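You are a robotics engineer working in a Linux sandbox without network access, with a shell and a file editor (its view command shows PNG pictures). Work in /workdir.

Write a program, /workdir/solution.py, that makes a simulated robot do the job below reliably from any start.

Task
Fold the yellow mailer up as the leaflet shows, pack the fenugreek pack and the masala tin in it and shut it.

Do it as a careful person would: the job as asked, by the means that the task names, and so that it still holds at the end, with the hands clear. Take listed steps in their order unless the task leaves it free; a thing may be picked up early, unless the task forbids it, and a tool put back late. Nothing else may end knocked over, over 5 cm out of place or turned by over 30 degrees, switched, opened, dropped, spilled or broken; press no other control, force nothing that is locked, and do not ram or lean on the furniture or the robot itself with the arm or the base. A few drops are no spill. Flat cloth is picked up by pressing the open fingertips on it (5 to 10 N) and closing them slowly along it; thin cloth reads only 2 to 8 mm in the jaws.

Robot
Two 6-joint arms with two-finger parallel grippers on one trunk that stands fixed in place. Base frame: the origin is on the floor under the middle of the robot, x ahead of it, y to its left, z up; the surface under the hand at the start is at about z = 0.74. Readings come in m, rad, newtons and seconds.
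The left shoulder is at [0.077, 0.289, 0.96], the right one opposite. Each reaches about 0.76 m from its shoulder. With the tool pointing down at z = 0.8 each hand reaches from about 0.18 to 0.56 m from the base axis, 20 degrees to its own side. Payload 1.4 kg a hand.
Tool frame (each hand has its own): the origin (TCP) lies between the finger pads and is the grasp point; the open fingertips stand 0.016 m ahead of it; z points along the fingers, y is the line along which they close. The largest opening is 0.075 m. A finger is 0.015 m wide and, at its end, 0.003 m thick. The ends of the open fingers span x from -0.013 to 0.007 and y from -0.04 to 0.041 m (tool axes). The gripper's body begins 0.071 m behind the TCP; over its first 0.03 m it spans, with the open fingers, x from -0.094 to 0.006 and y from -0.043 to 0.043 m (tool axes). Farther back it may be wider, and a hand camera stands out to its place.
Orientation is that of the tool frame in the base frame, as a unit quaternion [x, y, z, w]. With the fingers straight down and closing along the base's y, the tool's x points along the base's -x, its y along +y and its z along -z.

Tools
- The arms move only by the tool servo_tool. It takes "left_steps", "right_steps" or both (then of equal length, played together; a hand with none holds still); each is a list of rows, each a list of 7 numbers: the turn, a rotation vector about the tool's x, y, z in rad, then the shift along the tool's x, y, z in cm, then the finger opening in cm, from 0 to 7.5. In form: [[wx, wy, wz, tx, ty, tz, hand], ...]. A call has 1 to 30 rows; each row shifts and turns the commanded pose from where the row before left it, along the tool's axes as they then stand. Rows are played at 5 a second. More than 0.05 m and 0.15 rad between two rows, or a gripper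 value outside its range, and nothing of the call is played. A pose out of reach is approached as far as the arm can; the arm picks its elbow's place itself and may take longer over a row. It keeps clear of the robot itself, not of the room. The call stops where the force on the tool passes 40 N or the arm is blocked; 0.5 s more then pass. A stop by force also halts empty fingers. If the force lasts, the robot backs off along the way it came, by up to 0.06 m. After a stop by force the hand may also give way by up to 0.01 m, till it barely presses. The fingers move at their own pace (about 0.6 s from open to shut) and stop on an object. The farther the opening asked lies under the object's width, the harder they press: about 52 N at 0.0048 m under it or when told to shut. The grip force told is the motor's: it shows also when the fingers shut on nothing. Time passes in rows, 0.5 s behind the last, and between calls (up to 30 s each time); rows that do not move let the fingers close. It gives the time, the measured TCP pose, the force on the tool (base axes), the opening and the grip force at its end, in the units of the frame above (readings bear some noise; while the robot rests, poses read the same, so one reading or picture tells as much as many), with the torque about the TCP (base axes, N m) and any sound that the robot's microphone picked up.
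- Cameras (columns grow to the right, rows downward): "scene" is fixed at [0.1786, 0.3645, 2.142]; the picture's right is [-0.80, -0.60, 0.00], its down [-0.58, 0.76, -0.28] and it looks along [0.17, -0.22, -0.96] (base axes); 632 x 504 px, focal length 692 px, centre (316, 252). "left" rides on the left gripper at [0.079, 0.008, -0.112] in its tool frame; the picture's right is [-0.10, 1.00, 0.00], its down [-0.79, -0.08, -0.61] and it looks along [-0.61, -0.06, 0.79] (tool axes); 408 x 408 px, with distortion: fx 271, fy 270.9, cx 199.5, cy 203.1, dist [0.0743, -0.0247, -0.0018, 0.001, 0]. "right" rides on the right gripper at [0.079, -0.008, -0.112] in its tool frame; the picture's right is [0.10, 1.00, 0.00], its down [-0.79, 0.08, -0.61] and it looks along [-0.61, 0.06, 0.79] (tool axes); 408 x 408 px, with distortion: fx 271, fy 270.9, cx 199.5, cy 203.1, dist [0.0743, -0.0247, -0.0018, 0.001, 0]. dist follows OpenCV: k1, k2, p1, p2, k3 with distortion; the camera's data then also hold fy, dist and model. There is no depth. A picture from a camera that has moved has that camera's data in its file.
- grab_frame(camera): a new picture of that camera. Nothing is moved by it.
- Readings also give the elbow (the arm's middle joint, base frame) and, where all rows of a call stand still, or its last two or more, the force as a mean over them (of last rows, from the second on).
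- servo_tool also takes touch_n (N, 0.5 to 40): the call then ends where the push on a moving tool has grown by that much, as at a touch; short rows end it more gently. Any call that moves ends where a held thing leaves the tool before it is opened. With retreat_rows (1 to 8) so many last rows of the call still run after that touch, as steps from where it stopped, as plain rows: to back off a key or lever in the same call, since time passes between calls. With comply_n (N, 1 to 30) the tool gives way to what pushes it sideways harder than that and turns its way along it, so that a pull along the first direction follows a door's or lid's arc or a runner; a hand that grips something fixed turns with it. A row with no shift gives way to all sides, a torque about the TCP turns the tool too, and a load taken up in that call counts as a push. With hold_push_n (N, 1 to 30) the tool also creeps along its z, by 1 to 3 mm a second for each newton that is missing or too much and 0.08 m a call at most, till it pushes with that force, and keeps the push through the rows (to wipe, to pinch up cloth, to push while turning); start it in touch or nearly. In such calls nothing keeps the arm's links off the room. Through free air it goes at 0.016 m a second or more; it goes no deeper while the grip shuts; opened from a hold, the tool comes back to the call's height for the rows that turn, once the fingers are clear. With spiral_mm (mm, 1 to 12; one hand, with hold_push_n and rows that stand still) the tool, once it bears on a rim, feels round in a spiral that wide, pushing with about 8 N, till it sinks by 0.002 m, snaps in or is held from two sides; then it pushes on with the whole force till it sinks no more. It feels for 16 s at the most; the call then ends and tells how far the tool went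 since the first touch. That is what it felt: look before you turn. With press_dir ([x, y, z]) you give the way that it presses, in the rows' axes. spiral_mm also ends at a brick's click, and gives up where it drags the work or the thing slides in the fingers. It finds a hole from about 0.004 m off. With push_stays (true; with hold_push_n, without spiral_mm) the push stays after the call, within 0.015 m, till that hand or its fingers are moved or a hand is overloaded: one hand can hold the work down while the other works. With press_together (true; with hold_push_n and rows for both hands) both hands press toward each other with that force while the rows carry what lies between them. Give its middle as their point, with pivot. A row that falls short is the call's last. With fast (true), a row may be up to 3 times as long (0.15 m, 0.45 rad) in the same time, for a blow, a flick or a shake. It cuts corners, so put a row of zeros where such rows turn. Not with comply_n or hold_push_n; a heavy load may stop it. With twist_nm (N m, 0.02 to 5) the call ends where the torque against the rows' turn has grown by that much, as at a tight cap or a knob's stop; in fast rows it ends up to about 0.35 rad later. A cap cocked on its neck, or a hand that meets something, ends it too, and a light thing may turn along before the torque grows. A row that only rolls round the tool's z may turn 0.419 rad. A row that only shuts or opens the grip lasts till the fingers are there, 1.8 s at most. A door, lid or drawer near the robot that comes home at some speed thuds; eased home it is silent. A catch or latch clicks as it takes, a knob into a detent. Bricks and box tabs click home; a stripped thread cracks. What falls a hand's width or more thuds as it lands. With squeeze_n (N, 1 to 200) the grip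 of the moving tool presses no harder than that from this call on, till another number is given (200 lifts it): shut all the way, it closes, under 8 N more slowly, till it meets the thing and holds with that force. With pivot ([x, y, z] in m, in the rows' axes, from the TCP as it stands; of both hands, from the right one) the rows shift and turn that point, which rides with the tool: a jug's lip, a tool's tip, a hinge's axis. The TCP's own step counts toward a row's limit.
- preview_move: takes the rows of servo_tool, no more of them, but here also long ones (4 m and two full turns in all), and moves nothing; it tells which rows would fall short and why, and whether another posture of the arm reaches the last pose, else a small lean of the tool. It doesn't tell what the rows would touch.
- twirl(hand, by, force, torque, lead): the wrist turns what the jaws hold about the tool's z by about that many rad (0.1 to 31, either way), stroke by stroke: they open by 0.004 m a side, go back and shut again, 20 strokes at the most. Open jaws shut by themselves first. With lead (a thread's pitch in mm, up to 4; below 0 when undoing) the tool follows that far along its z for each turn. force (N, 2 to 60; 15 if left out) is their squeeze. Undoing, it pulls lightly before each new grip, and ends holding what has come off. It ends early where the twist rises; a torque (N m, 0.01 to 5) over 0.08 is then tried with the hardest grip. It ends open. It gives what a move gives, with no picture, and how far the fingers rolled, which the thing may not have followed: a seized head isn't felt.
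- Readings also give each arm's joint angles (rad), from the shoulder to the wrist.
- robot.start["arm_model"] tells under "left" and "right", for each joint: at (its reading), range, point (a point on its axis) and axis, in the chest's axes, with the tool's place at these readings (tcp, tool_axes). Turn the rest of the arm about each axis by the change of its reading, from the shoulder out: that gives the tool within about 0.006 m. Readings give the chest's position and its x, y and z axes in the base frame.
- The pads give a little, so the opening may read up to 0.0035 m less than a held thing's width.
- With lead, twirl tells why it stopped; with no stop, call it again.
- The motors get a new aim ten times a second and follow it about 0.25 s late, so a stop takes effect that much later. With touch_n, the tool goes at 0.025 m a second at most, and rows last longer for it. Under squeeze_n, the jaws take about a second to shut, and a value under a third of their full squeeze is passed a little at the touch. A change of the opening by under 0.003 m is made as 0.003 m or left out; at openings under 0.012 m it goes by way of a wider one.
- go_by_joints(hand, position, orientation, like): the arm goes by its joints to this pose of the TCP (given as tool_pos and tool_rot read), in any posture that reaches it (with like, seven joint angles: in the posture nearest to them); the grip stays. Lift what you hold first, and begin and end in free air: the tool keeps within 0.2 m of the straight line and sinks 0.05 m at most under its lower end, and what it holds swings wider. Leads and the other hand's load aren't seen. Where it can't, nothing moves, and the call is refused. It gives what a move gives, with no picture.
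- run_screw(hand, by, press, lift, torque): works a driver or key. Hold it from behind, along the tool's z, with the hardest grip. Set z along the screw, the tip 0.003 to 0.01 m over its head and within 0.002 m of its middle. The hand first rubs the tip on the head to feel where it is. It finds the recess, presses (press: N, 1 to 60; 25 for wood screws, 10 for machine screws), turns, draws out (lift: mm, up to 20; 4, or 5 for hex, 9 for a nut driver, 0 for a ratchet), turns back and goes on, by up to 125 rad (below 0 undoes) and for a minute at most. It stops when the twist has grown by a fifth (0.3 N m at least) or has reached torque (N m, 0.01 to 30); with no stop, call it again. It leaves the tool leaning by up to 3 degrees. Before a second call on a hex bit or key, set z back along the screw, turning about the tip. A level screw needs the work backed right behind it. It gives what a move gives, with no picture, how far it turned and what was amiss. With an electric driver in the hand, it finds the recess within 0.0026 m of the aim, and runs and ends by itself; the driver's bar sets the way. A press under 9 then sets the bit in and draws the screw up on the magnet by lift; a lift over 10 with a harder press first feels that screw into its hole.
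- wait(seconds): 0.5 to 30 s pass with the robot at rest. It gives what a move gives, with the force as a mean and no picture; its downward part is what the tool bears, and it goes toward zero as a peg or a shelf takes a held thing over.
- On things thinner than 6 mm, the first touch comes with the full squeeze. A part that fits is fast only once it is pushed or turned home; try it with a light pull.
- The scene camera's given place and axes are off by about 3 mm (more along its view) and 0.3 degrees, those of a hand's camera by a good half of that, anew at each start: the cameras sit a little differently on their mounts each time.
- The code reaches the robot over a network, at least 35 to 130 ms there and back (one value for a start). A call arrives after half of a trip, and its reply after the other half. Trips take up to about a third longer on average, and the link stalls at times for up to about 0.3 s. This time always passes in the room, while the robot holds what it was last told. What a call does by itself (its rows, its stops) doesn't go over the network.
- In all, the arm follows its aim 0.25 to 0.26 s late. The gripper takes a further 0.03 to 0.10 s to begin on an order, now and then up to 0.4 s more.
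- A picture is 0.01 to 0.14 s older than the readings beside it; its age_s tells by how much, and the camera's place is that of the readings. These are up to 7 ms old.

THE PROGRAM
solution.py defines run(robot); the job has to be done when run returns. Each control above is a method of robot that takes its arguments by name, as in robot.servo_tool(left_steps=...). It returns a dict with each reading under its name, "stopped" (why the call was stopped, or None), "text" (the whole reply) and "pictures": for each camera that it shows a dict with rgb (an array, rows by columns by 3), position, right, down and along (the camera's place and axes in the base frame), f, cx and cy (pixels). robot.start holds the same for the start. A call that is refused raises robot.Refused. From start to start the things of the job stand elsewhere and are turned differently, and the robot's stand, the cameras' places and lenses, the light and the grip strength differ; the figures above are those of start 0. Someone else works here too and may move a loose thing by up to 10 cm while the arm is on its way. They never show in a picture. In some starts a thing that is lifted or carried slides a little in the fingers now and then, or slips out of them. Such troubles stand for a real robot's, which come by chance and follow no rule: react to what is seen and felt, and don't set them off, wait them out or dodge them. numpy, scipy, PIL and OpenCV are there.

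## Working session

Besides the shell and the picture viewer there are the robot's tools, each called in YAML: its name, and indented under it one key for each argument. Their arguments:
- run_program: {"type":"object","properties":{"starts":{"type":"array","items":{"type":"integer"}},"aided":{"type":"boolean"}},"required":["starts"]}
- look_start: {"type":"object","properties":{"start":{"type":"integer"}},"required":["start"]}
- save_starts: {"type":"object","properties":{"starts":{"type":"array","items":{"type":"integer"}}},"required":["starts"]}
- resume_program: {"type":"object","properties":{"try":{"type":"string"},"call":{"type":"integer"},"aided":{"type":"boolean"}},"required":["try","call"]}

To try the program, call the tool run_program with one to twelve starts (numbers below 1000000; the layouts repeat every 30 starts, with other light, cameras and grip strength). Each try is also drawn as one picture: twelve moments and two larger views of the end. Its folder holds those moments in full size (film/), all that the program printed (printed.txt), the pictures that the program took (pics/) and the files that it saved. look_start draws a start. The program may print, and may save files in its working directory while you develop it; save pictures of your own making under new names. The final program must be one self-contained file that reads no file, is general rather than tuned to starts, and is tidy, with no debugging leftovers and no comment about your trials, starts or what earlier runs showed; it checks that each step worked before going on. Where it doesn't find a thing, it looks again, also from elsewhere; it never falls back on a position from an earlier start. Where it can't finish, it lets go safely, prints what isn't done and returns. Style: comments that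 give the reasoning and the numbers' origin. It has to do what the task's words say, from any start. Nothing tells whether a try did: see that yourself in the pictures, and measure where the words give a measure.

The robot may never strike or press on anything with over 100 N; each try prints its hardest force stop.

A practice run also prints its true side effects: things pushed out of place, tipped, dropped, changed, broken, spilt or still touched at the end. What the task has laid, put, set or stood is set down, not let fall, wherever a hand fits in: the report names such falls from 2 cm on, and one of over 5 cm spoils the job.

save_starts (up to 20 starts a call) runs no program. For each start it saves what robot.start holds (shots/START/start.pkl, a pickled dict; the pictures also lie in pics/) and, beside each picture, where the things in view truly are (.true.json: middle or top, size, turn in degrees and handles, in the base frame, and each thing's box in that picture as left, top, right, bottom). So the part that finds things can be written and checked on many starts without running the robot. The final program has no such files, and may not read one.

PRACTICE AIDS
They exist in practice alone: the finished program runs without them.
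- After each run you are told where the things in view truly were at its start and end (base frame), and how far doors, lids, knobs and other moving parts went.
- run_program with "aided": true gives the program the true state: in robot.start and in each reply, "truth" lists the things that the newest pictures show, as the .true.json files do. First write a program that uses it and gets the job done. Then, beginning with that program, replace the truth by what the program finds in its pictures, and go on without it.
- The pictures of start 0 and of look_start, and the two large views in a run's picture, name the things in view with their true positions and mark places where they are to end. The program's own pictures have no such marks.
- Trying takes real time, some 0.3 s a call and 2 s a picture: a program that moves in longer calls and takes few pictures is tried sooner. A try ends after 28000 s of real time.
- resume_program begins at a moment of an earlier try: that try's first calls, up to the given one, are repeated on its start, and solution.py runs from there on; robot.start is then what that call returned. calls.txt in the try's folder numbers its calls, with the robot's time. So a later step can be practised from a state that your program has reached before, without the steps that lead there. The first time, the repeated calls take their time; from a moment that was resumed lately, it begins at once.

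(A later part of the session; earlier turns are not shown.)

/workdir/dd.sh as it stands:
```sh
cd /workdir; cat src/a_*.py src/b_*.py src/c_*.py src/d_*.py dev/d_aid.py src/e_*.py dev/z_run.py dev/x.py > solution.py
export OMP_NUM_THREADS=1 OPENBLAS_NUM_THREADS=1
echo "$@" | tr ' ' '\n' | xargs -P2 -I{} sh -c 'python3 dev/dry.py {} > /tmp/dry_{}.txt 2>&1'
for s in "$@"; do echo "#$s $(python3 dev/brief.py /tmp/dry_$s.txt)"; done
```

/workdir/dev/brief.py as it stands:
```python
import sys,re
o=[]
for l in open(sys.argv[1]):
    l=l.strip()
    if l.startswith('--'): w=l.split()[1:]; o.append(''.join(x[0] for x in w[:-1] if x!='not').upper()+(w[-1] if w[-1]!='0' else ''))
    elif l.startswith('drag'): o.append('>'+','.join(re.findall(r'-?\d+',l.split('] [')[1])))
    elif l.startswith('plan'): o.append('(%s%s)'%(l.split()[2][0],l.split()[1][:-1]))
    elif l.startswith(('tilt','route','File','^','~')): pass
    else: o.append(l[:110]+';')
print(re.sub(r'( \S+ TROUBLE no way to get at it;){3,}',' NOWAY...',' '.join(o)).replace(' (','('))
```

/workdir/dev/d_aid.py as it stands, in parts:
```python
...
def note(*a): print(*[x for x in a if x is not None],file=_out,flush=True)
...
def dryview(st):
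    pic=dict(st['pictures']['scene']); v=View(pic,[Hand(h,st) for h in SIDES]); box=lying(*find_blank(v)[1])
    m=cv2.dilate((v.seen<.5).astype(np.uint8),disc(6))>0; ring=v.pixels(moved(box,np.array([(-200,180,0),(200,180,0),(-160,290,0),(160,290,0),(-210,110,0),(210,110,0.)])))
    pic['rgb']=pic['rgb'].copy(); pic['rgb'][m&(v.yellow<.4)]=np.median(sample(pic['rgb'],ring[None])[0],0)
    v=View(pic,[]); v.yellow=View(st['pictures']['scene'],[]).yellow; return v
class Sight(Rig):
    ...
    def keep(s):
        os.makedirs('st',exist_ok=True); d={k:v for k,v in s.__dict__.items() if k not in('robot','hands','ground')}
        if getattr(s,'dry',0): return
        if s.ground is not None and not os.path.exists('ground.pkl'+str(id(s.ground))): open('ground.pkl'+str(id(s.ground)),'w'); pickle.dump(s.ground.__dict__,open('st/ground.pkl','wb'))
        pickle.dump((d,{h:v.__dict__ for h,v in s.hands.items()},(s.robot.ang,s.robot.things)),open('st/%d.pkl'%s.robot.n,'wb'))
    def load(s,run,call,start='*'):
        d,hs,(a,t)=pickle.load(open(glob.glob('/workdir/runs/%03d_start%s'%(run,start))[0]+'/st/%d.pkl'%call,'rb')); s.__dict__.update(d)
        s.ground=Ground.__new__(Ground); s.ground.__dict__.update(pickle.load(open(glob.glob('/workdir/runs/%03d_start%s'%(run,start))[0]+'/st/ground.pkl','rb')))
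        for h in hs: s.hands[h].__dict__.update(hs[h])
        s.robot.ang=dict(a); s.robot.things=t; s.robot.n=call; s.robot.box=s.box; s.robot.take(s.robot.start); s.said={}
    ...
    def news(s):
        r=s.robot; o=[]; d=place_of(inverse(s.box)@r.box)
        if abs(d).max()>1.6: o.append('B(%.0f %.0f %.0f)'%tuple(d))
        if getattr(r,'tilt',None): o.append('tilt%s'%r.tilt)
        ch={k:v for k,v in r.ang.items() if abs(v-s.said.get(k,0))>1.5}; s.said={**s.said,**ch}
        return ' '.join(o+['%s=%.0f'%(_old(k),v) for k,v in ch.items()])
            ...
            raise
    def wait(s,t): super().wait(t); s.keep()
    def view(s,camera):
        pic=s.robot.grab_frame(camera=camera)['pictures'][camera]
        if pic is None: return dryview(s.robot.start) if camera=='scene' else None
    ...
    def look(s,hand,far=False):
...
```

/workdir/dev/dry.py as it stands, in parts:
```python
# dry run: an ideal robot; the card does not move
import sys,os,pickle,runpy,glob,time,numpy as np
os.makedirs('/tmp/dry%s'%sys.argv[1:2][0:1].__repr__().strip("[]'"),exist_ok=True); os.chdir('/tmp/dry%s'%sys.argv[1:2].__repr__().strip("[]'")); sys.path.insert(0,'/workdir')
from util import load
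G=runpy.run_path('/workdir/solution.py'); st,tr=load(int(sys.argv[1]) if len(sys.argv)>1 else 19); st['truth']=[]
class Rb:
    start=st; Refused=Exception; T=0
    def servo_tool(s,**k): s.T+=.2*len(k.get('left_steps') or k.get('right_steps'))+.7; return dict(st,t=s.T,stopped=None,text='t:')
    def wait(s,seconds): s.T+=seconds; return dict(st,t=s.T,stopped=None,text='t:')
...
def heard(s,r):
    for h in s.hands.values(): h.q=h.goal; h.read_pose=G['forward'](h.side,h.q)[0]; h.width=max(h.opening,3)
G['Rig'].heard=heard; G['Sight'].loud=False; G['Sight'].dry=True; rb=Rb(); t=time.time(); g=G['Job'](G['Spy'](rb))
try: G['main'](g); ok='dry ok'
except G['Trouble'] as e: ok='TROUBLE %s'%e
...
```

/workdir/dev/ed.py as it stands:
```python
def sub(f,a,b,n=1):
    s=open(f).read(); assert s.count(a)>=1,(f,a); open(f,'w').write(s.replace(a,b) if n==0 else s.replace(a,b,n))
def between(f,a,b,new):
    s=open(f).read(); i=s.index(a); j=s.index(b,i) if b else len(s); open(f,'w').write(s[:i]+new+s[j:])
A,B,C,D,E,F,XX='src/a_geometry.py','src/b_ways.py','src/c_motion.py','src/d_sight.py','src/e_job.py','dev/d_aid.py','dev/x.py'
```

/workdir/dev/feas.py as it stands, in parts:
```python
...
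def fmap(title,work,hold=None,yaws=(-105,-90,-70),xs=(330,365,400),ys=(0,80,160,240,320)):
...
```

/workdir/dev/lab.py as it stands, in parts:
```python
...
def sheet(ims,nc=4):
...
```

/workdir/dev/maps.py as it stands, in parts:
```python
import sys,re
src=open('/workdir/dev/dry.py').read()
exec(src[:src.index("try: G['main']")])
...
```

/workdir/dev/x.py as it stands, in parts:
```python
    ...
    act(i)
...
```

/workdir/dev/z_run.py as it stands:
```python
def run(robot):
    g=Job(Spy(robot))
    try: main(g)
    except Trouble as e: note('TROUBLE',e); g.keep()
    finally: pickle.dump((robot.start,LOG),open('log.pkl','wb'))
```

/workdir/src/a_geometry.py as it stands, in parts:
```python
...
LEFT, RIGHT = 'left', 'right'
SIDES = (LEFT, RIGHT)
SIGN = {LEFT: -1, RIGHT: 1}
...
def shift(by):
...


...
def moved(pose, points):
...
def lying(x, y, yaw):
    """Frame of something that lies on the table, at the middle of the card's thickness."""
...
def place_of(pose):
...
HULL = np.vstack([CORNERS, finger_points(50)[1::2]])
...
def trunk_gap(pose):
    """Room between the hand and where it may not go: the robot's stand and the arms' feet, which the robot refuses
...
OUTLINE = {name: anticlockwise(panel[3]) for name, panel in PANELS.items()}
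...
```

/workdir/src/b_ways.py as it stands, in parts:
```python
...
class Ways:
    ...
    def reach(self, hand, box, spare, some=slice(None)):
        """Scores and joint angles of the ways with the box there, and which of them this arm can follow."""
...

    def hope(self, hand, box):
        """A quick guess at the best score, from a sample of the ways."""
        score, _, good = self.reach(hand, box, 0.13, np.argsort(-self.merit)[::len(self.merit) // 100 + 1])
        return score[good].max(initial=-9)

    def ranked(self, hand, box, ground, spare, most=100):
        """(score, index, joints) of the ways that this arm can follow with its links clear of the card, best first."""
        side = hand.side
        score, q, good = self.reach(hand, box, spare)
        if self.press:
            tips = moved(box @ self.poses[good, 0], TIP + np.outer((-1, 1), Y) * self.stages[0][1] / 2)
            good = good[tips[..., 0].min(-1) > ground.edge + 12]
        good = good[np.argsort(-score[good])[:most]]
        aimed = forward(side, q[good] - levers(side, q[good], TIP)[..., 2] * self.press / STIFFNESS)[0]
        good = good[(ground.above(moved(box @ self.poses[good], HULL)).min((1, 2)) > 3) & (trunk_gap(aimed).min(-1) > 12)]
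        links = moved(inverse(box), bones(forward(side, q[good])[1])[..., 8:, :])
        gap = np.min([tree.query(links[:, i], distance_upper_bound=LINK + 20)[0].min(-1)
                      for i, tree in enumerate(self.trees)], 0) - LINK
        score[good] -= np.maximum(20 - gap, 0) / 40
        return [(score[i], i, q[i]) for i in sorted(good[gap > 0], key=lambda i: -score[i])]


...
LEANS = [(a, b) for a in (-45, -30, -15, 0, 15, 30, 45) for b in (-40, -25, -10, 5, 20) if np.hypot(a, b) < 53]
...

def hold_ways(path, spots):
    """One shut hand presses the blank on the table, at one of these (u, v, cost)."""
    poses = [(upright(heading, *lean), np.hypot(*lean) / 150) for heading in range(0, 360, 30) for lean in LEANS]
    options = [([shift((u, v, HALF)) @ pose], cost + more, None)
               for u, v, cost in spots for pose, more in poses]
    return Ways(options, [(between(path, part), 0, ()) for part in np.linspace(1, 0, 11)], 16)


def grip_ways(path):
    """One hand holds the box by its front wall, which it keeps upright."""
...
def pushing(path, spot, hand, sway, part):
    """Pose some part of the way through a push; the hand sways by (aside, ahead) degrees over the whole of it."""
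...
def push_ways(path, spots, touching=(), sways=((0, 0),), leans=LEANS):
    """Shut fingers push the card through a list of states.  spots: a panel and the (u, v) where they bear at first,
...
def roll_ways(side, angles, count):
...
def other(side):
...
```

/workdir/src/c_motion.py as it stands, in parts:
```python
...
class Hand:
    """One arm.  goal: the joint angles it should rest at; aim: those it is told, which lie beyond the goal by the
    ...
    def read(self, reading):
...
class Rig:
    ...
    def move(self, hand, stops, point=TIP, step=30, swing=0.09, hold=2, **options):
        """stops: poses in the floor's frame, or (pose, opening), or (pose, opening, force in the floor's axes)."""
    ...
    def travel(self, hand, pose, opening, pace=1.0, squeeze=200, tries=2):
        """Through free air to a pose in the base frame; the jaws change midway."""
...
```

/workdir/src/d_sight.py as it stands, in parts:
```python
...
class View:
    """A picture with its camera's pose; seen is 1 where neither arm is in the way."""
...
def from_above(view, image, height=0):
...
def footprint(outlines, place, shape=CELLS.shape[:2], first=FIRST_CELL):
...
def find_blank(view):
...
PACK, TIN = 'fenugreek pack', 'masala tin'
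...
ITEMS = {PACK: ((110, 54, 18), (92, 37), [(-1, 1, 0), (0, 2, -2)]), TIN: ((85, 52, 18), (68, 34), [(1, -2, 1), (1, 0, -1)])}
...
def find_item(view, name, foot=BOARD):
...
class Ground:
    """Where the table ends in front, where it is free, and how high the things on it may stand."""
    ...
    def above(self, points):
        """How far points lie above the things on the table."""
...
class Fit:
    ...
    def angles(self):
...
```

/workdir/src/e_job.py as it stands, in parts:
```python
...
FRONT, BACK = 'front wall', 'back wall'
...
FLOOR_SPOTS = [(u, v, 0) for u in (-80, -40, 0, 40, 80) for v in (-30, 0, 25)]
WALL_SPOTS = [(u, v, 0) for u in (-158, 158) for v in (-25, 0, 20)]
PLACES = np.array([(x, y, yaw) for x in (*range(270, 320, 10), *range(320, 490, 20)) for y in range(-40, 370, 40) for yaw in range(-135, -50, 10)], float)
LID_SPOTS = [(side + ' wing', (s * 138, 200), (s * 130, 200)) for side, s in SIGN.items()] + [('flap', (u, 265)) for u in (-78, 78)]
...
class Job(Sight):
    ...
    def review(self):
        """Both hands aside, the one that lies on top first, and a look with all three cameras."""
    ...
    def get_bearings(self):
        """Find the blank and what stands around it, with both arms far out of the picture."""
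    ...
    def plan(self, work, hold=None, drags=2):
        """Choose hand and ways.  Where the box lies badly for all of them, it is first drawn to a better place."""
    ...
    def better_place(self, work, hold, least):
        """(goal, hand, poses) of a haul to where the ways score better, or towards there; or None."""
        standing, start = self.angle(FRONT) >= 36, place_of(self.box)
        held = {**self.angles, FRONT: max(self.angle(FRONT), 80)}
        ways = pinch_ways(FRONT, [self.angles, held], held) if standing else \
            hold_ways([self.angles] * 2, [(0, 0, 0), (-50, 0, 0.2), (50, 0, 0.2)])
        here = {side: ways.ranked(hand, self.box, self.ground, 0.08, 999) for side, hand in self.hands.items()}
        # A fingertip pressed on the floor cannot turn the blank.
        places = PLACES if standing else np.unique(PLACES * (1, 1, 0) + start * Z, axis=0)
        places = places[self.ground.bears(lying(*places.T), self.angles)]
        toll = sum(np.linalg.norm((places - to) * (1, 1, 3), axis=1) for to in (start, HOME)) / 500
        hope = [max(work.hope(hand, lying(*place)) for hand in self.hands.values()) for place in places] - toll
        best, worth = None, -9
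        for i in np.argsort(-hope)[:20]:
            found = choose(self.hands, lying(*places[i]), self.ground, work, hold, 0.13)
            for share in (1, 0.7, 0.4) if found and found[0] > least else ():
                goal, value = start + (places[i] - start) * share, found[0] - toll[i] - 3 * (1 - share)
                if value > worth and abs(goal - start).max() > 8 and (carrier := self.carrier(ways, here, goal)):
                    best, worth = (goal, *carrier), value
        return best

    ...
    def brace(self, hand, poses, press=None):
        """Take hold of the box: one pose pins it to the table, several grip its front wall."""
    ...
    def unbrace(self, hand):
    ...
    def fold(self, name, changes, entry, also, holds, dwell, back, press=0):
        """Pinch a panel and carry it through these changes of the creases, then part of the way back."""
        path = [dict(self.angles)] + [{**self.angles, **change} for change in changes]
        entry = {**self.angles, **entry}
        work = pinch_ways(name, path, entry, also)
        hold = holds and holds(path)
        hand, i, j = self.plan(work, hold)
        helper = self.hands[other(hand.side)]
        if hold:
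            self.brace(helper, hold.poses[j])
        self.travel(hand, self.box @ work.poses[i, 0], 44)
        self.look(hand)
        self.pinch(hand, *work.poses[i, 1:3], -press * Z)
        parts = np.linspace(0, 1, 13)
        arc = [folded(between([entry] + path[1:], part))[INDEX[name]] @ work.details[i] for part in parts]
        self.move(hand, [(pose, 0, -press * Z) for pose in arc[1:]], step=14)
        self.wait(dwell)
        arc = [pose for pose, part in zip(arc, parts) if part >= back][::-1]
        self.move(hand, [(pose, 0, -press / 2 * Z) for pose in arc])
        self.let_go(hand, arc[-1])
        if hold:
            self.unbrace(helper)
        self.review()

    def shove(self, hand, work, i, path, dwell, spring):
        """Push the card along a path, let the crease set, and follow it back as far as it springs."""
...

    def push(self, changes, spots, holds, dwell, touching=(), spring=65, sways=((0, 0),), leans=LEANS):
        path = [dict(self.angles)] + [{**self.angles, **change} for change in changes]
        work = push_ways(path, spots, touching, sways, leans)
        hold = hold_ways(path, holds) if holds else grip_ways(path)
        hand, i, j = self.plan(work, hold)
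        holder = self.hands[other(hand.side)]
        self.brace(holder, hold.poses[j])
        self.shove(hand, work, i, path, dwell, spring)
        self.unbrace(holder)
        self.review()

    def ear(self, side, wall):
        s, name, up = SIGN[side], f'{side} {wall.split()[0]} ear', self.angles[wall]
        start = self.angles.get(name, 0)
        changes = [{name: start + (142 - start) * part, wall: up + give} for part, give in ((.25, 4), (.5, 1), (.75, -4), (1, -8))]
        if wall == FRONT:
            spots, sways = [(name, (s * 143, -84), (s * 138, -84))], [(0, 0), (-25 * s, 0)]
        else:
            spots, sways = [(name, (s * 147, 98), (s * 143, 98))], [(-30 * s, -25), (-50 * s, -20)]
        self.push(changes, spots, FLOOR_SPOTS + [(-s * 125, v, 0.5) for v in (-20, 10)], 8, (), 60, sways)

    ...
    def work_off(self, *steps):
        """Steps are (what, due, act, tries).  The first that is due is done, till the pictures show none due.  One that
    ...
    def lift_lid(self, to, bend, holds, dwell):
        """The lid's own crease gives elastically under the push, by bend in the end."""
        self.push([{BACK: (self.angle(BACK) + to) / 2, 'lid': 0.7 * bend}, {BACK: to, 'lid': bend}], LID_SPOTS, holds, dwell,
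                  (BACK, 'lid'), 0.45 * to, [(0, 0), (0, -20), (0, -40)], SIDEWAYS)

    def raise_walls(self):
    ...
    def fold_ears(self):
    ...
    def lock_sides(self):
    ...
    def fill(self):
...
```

```bash
cd /workdir; cat > /tmp/e2.py <<'EOF'
exec(open('dev/ed.py').read())
sub(B,'''def hold_ways(path, spots):''','''def pins(spots):
    return lambda path: hold_ways(path, spots)


def hold_ways(path, spots):''')
between(E,"    def push(","    def ear(",'''    def push(self, changes, spots, holds, dwell, touching=(), spring=65, sways=((0, 0),), leans=LEANS):
        path = [dict(self.angles)] + [{**self.angles, **change} for change in changes]
        work, hold = push_ways(path, spots, touching, sways, leans), holds(path)
        hand, i, j = self.plan(work, hold)
        holder = self.hands[other(hand.side)]
        self.brace(holder, hold.poses[j])
        self.shove(hand, work, i, path, dwell, spring)
        self.unbrace(holder)
        self.review()

''')
sub(E,"self.push(changes, spots, FLOOR_SPOTS + [(-s * 125, v, 0.5) for v in (-20, 10)], 8","self.push(changes, spots, pins(FLOOR_SPOTS + [(-s * 125, v, 0.5) for v in (-20, 10)]), 8")
sub(E,"{BACK: to, 'lid': bend}], LID_SPOTS, holds, dwell,","{BACK: to, 'lid': bend}], LID_SPOTS, pins(holds), dwell,")
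open(E,'a').write('''
    def wing(self, side, to):
        s, name, lid = SIGN[side], side + ' wing', self.angle('lid')
        start = self.angle(name)
        changes = [{name: start + (to - start) * part, 'lid': lid + give} for part, give in ((.25, 8), (.5, 3), (.75, -4), (1, -9))]
        self.push(changes, [(name, (s * 130, 182), (s * 128, 182))], grip_ways, 12, (), 60, [(-30 * s, -25), (-50 * s, -20), (-45 * s, -45)])

    def tuck(self, to):
        start = self.angle('flap')
        changes = [{'flap': start + (to - start) * part, 'lid': give} for part, give in ((1 / 3, 8), (2 / 3, 0), (1, -15))]
        self.push(changes, [('flap', (u, 284)) for u in (-40, 0, 40)], grip_ways, 12, (), 60, [(0, -25), (0, -45)])

    def fold_flaps(self):
        angle = self.angle

        def fold_in(side):
            return f'{side} wing not folded', lambda: angle(side + ' wing') < 84, lambda attempt: self.wing(side, 152 + 5 * attempt), 2

        self.work_off(('flap not bent', lambda: angle('flap') < 42, lambda _: self.fold('flap', [{'flap': 98}], {}, (), grip_ways, 8, 0.55), 2))
        self.work_off(fold_in(RIGHT), fold_in(LEFT))
        self.work_off(('flap not folded', lambda: angle('flap') < 90, lambda attempt: self.tuck(158 + 5 * attempt), 2))

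    def shut(self):
        path = [dict(self.angles), {**self.angles, BACK: 90, 'lid': 90}]
        work = push_ways(path, [('lid', (0, 226))], ('flap',), [(0, 0), (0, -20)])
        hand, i, _ = self.plan(work)
        self.travel(hand, self.box @ work.poses[i, 0], 0)
        self.look(hand)
        self.move(hand, [work.poses[i, 1]], step=15, hold=0)
        for part in np.linspace(0, 0.9, 10):
            self.move(hand, [pushing(path, *work.details[i], part + more) for more in (0.05, 0.1)], step=10, hold=1)
        end = pushing(path, *work.details[i], 1)
        self.move(hand, [(end, 0, -12 * Z)], hold=4)
        self.wait(5)
        self.move(hand, [end, shift(60 * Z) @ end], step=10)
        self.review()
''')
sub(E,"        self.wait(dwell)\n        back = [pose for pose, part in zip(arc, parts) if (1 - part)","        self.wait(dwell)\n        back = [pose for pose, part in zip(arc, parts) if (1 - part)")
sub(F,"    def wait(s,t): super().wait(t); s.keep()","    def wait(s,t):\n        super().wait(t); s.keep(); n=s.news()\n        if '=' in n: note(s.robot.n,'wait',n)")
EOF
python3 /tmp/e2.py; cat > dev/x_main.py <<'EOF'
DRY={'back wall not lifted':{BACK:20},'front wall not lifted':{FRONT:42},'front wall not up':{FRONT:84},'lid not lifted':{BACK:46},
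 'back wall not up':{BACK:85,'lid':8},'left front ear not in':{'left front ear':78,FRONT:70},'right front ear not in':{'right front ear':78},
 'left back ear not in':{'left back ear':84,BACK:70},'right back ear not in':{'right back ear':84,BACK:65},
 'right wall not lifted':{'right outer wall':50,FRONT:83},'left wall not lifted':{'left outer wall':50},
 'right wall not locked':{'right outer wall':90,'right wall top':90,'right inner wall':90,'right front ear':90,'right back ear':90},
 'left wall not locked':{'left outer wall':90,'left wall top':90,'left inner wall':90,'left front ear':90,'left back ear':90},
 PACK+' not packed':{PACK:1},TIN+' not packed':{TIN:1},'flap not bent':{'flap':53},'left wing not folded':{'left wing':88},'right wing not folded':{'right wing':88},'flap not folded':{'flap':95}}
def attempt(g,what,act,i):
    g.loud='locked' in what and i==0 and 'right' in what
    act(i)
    if getattr(g,'dry',0): g.angles.update(DRY[what]); g.robot.ang.update(g.angles)
Job.attempt=attempt
def main(g):
    g.loud=False
    g.get_bearings()
    if getattr(g,'dry',0): g.box=lying(*find_blank(View(g.robot.start['pictures']['scene'],[Hand(h,g.robot.start) for h in SIDES]))[1])
    g.raise_walls(); g.fold_ears(); g.lock_sides(); g.fill(); g.fold_flaps(); note('-- shut 0'); g.loud=True; g.shut()
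EOF
cp dev/x_main.py dev/x.py
python3 - <<'EOF'
import re
f='/workdir/dev/dry.py'; s=open(f).read()
s=s.replace("try: G['main'](g)","g.robot.things={k:v for k,v in tr.items() if 'yellow' not in k}\ntry: G['main'](g)")
s=s.replace("h.width=max(h.opening,3)","h.width=max(h.opening,3) if h.opening<30 or h.opening>74 else (54 if h.opening<44.5 else h.opening+6)")
open(f,'w').write(s)
EOF
time sh dd.sh 19 0 13 29
```

```text
#19 BWL(l2.0)(r1.6) engaged [68.4] span 70.4; levered 58 [54 54 54 54]; LL(r0.8) FWL >380,120,-92(l1.5)(l1.5) engaged [68.4] span 70.4; levered 42 [54 54 54 54]; levered 42 [54 54 54 54]; FWU >400,160,-105(r1.6) BWU >400,160,-135(r1.1) LFEI >360,160,-125(l1.6) LBEI >360,120,-105(l0.5) RFEI >420,160,-95(r1.6) RBEI(r0.0) RWL(r1.9) LWL(l1.5) RWL(r0.7) LWL(l0.7) FPP >380,160,-115(r1.2) holds 54.0; MTP(r1.6) holds 54.0; FB >440,280,-115(r1.8) RWF(r-1.2) LWF >400,200,-105(l0.3) FF(l1.2) S(l1.7) dry ok 1034 s sim, 102 s cpu;
#0 BWL(l2.0)(l1.9) engaged [68.4] span 70.4; levered 58 [54 54 54 54]; LL(l0.4) FWL(l2.0)(l1.1) engaged [68.4] span 70.4; levered 50 [54 54 54 54]; levered 50 [54 54 54 54]; FWU >400,200,-105(r1.6) BWU(r0.6) LFEI(l1.3) LBEI >340,200,-95(l0.3) RFEI >380,160,-75(r1.8) RBEI(r-0.2) RWL(r1.8) LWL(l1.2) RWL(r0.4) LWL >380,160,-95(l0.7) FPP >360,160,-115(r1.2) holds 54.0; MTP(r1.7) holds 54.0; TROUBLE no free way for the right arm; MTP1(r1.7) holds 54.0; FB >440,280,-125(r1.8) RWF >420,280,-105(r-0.7) LWF >400,200,-105(l0.3) FF(l1.2) S(l1.7) dry ok 1038 s sim, 109 s cpu;
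#13 BWL(l1.7)(l1.0) engaged [68.4] span 70.4; levered 50 [54 54 54 54]; LL(r1.0) FWL >380,240,-92(l1.5)(l1.5) engaged [68.4] span 70.4; levered 42 [54 54 54 54]; levered 42 [54 54 54 54]; FWU >380,240,-105(r1.2) BWU(r0.6) LFEI >380,200,-115(l1.4) LBEI >320,160,-105(l0.2) RFEI >420,240,-95(r1.6) RBEI(r-0.0) RWL TROUBLE no way to get at it; LWL >420,240,-75(l1.7) RWL1 TROUBLE no way to get at it; RWL2 TROUBLE no way to get at it; TROUBLE right wall not lifted 555 s sim, 64 s cpu;
#29 BWL(l2.0)(l1.3) engaged [68.4] span 70.4; levered 50 [54 54 54 54]; LL(l0.4) FWL >380,160,-88(l1.6)(l1.6) engaged [68.4] span 70.4; levered 42 [54 54 54 54]; levered 42 [54 54 54 54]; FWU >400,240,-105(r1.6) BWU >400,160,-135(r1.1) LFEI >360,160,-125(l1.6) LBEI >360,120,-105(l0.5) RFEI >420,200,-95(r1.6) RBEI(r-0.1) RWL TROUBLE no way to get at it; LWL(l1.4) RWL1 TROUBLE no way to get at it; RWL2 TROUBLE no way to get at it; TROUBLE right wall not lifted 568 s sim, 74 s cpu;
real	3m4.585s
user	5m42.804s
sys	0m6.055s
```

```bash
cd /workdir; cat > dev/f1.py <<'EOF'
exec(open('/workdir/dev/feas.py').read().split("if __name__")[0]); exec('def why'+open('/workdir/dev/feas.py').read().split('def why')[1])
FW,BW='front wall','back wall'
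K=dict(yaws=(-125,-105,-85,-65),xs=(300,350,400,450,500),ys=(40,140,240,340))
print(K)
S={FW:70,BW:65,'lid':8,**{s+p:82 for s in SIDES for p in(' front ear',' back ear')}}
for side in SIDES:
    work = roll_ways(side, {**S, FW: 87}, 4); hold = grip_ways([S] + [stage[0] for stage in work.stages[2:]])
    fmap(side+' raise',work,**K); fmap('  +FW',work,hold,**K)
S.update({FW:83,'left outer wall':50,'right outer wall':50})
for side in SIDES:
    work = roll_ways(side, {**S, FW: 87,BW:84}, 9); hold = grip_ways([S] + [stage[0] for stage in work.stages[2:]])
    fmap(side+' roll',work,**K); fmap('  +FW',work,hold,**K)
EOF
time python3 dev/f1.py; grep -v '==' /tmp/dry_13.txt | tail -12
```

```text
{'yaws': (-125, -105, -85, -65), 'xs': (300, 350, 400, 450, 500), 'ys': (40, 140, 240, 340)}
left raise             n=55/None room 16 Ll..  LLl.  .lL.  .... | l...  LLl.  LLL.  ..L. | l...  LL..  LLL.  ..Ll | ....  Ll..  LLL.  .LLl | ....  Ll..  LLL.  LLLl 0.0s
  +FW                  n=55/63 room 16 ....  ....  ....  .... | l...  Lll.  LLL.  ..L. | l...  LL..  LLL.  ..L. | ....  Ll..  LLL.  .LL. | ....  Ll..  LLl.  LL.. 0.0s
right raise            n=55/None room 16 ....  ....  RRRR  RRRR | ....  ....  RRRR  RRRR | ....  RRRR  RRRR  RRRr | ....  RRRR  RRRR  RRRr | rRRR  RRRL  RRRr  rrr. 0.0s
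  +FW                  n=55/63 room 16 ....  ....  ....  .... | ....  ....  RRRR  RRRr | ....  RRRR  RRRR  RRRr | ....  RRRR  RRRR  RRRr | rRRr  RRRR  RRRr  rrr. 0.0s
left roll              n=4/None room 9 l...  ....  ....  .... | l...  ll..  ....  .... | l...  ll..  lll.  ...l | ....  ll..  lll.  llll | ....  ll..  lll.  llll 0.0s
  +FW                  n=4/49 room 9 ....  ....  ....  .... | ....  ll..  ....  .... | l...  ll..  lll.  .... | ....  ll..  lll.  lll. | ....  ll..  lll.  ll.. 0.0s
right roll             n=4/None room 9 ....  ....  ....  rrr. | ....  ....  rrrl  rrr. | ....  rrr.  rrrl  rrr. | ....  rrll  rrrl  rr.. | rrll  rrll  rr..  rr.. 0.0s
  +FW                  n=4/49 room 9 ....  ....  ....  .... | ....  ....  rrr.  rrr. | ....  rrr.  rrr.  rrr. | ....  rr..  rrr.  rr.. | r...  rr..  rr..  rr.. 0.0s
-- right back ear not in 0
plan -0.09 right room 6 [-80 -30 2 h-62 l15,-10] [147 100 25 h-108 l40,-25]
-- right wall not lifted 0
TROUBLE no way to get at it
-- left wall not lifted 0
drag [420. 240. -95.] [420. 240. -75.]
plan 1.78 left room 13 [55 -81 75 h2 l30,-3] [-226 -28 4 h-79 l-46,-15]
-- right wall not lifted 1
TROUBLE no way to get at it
-- right wall not lifted 2
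TROUBLE no way to get at it
TROUBLE right wall not lifted 555 s sim, 64 s cpu
real	0m11.286s
user	0m11.354s
sys	0m0.092s
```

```bash
cd /workdir; cat > /tmp/dbg.py <<'EOF'
exec(open('/workdir/dev/lab.py').read()); from util import load
ims=[]
for s in (13,29):
    st,tr=load(s); H={h:Hand(h,st) for h in SIDES}
    exec(open('/workdir/dev/d_aid.py').read().split('class Sight')[0].split('def dryview')[1].join(['def dryview','']))
    v=dryview(st); box=lying(*find_blank(v)[1]); g=Ground(v,box,[find_item(v,n)[1] for n in ITEMS]); print(s,place_of(box),g.edge,tr['bamboo board']['centre'])
    im=np.dstack([g.height*2,(g.margin>3)*90,footprint(OUTLINE.values(),(420,240,-95))*120]).astype(np.uint8)[::-1,::-1]
    ims.append(np.vstack([cv2.resize(im,None,fx=2,fy=2),cv2.resize(from_above(v,v.colour)[::-1,::-1,::-1].astype(np.uint8),None,fx=2,fy=2)]))
    S={'front wall':70,'back wall':65,'lid':8,**{s+p:82 for s in SIDES for p in(' front ear',' back ear')}}
    w=roll_ways(RIGHT,{**S,'front wall':87},4); B=lying(420,240,-85); sc,q,good=w.reach(H[RIGHT],B,.08); print(len(good),len(w.ranked(H[RIGHT],B,g,.08)))
sheet(ims,2)
EOF
python3 /tmp/dbg.py
```

```text
Traceback (most recent call last):
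  File "/tmp/dbg.py", line 6, in <module>
    v=dryview(st); box=lying(*find_blank(v)[1]); g=Ground(v,box,[find_item(v,n)[1] for n in ITEMS]); print(s,place_of(box),g.edge,tr['bamboo board']['centre'])
                                                                                                                                  ~~^^^^^^^^^^^^^^^^
KeyError: 'bamboo board'
```

View /workdir/v/a.png

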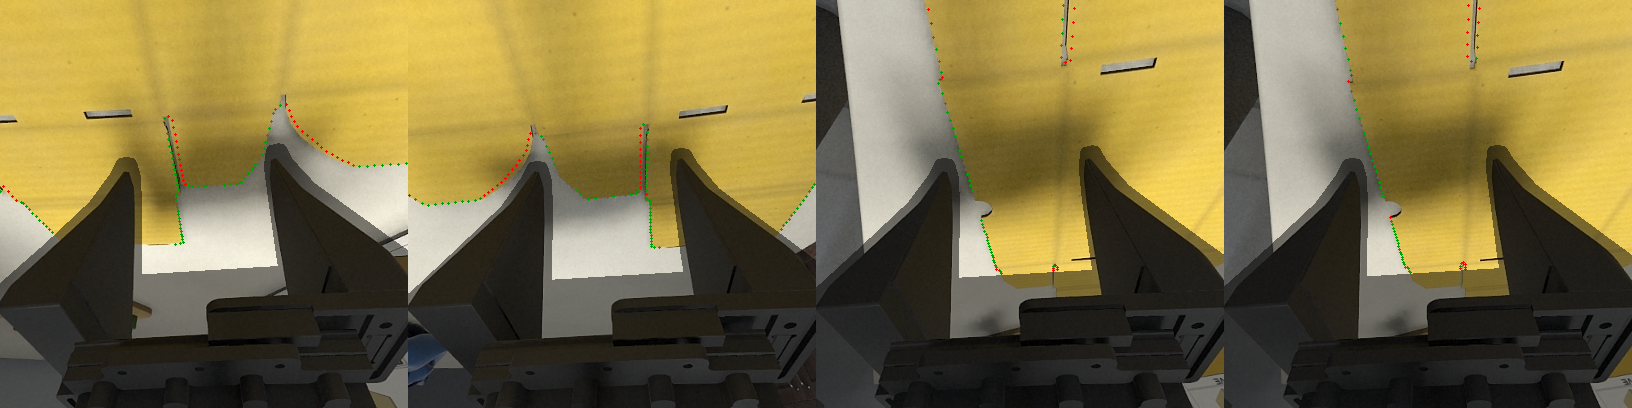

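```bash
cd /workdir; sed -i "s/,tr\['bamboo board'\]\['centre'\])/,[(k,t['centre']) for k,t in tr.items() if 'board' in k or 'tray' in k])/" /tmp/dbg.py; python3 /tmp/dbg.py
```

```text
13 [292. 252. -92.] 164.0 []
30 0
29 [304. 156. -88.] 100.79999999999995 []
30 0
```

View /workdir/v/a.png

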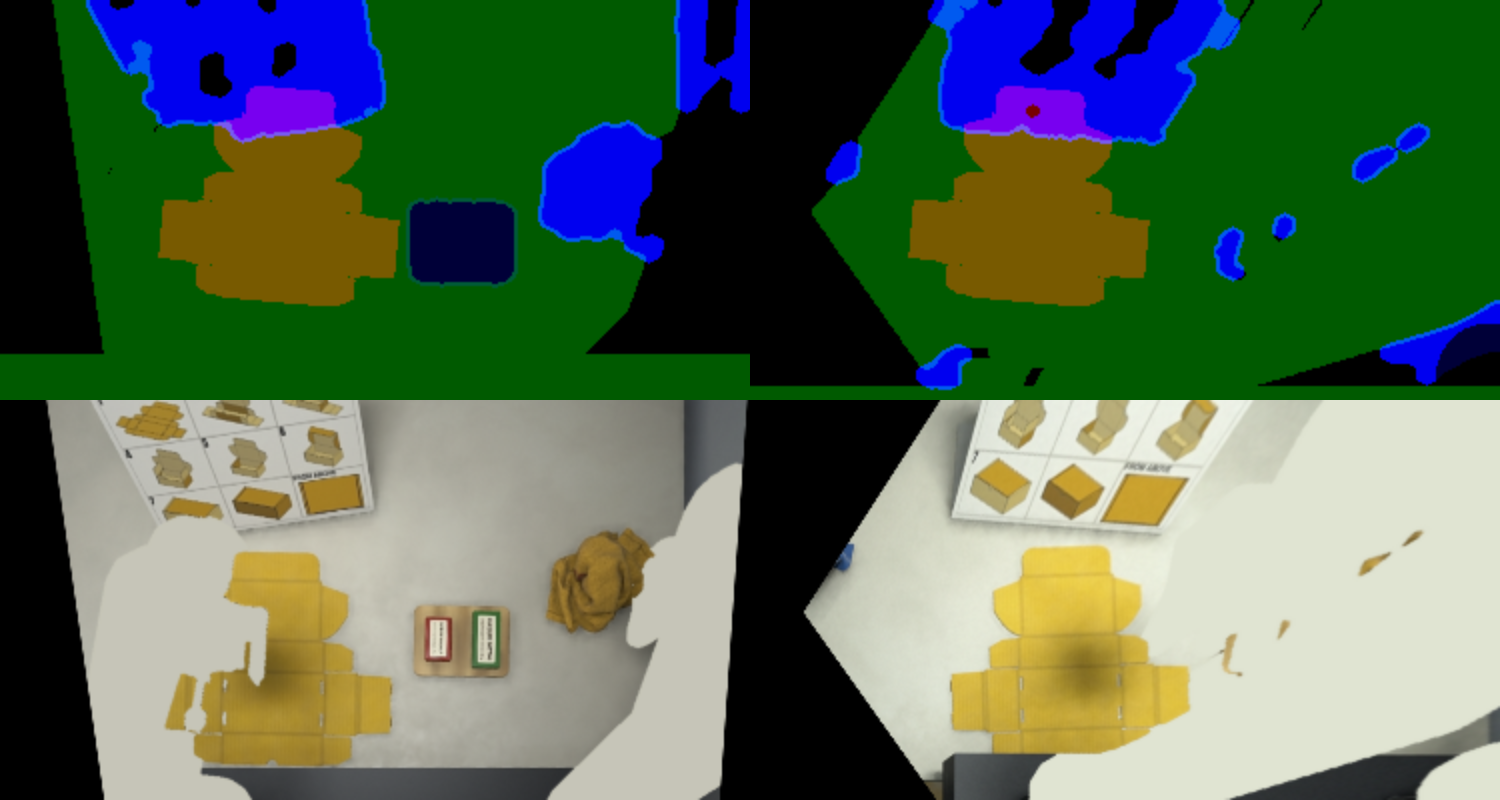

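```bash
cd /workdir; cat > /tmp/e3.py <<'EOF'
exec(open('dev/ed.py').read())
between(B,"    def hope(","    def ranked(",'''    def unhindered(self, box, ground, some):
        return ground.above(moved(box @ self.poses[some], HULL)).min((1, 2), initial=99) > 3

    def hope(self, hand, box, ground):
        """A quick guess at the best score, from a sample of the ways."""
        some = np.argsort(-self.merit)[::len(self.merit) // 100 + 1]
        score, _, good = self.reach(hand, box, 0.13, some)
        return score[good[self.unhindered(box, ground, some[good])]].max(initial=-9)

''')
sub(B,"good = good[(ground.above(moved(box @ self.poses[good], HULL)).min((1, 2)) > 3) & (trunk_gap(aimed).min(-1) > 12)]","good = good[self.unhindered(box, ground, good) & (trunk_gap(aimed).min(-1) > 12)]")
sub(E,"work.hope(hand, lying(*place))","work.hope(hand, lying(*place), self.ground)")
sub(E,"for y in range(-40, 370, 40)","for y in range(-80, 410, 40)")
sub(E,"""        self.work_off(('flap not bent', lambda: angle('flap') < 42, lambda _: self.fold('flap', [{'flap': 98}], {}, (), grip_ways, 8, 0.55), 2))
        self.work_off(fold_in(RIGHT), fold_in(LEFT))
""","""        self.work_off(fold_in(RIGHT), fold_in(LEFT))
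        self.work_off(('flap not bent', lambda: angle('flap') < 42, lambda _: self.fold('flap', [{'flap': 96}], {}, (), grip_ways, 8, 0.55), 2))
""")
EOF
python3 /tmp/e3.py; time sh dd.sh 19 13;  grep -v '==' /tmp/dry_0.txt | grep -B3 -A3 'no free'
```

```text
#19 BWL(l2.0)(r1.6) engaged [68.4] span 70.4; levered 58 [54 54 54 54]; LL(r0.8) FWL >380,120,-92(l1.5)(l1.5) engaged [68.4] span 70.4; levered 42 [54 54 54 54]; levered 42 [54 54 54 54]; FWU >400,160,-105(r1.6) BWU >400,160,-135(r1.1) LFEI >360,160,-125(l1.6) LBEI >360,120,-105(l0.5) RFEI >420,160,-95(r1.6) RBEI(r0.0) RWL(r1.9) LWL(l1.5) RWL(r0.7) LWL(l0.7) FPP >380,160,-115(r1.2) holds 54.0; MTP(r1.6) holds 54.0; RWF(r0.2) LWF >340,120,-85(l1.2) FB >420,240,-115(r0.9) FF(r1.3) S(l1.6) dry ok 1056 s sim, 106 s cpu;
#13 BWL(l1.7)(l1.0) engaged [68.4] span 70.4; levered 50 [54 54 54 54]; LL(r1.0) FWL >380,240,-92(l1.5)(l1.5) engaged [68.4] span 70.4; levered 42 [54 54 54 54]; levered 42 [54 54 54 54]; FWU >380,240,-105(r1.2) BWU(r0.6) LFEI >380,200,-115(l1.4) LBEI >320,160,-105(l0.2) RFEI >420,240,-95(r1.6) RBEI(r-0.0) RWL >420,320,-95(r1.9) LWL >420,200,-75(l1.9) RWL(r0.6) LWL(l0.3) FPP >400,200,-115(r0.9) holds 54.0; MTP(r1.2) holds 54.0; RWF >360,240,-135(r0.6) LWF >380,160,-75(l1.2) FB(r0.5) FF(l1.2) S(l1.6) dry ok 1039 s sim, 106 s cpu;
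 holds 54.0
 route [378 263 70 h-105 l-6,-23] room 41 body 149 finger 185 links 257 trunk 164 joint 318 arms 297
 route [-0 -8 85 h-0 l24,-0] room 25 body 25 finger 26 links 37 trunk 127 joint 189 arms 92
TROUBLE no free way for the right arm
-- masala tin not packed 1
plan 1.72 right room 12 [0 -8 54 h-0 l24,-0]
 holds 54.0
real	1m46.906s
user	3m28.950s
sys	0m2.588s
```

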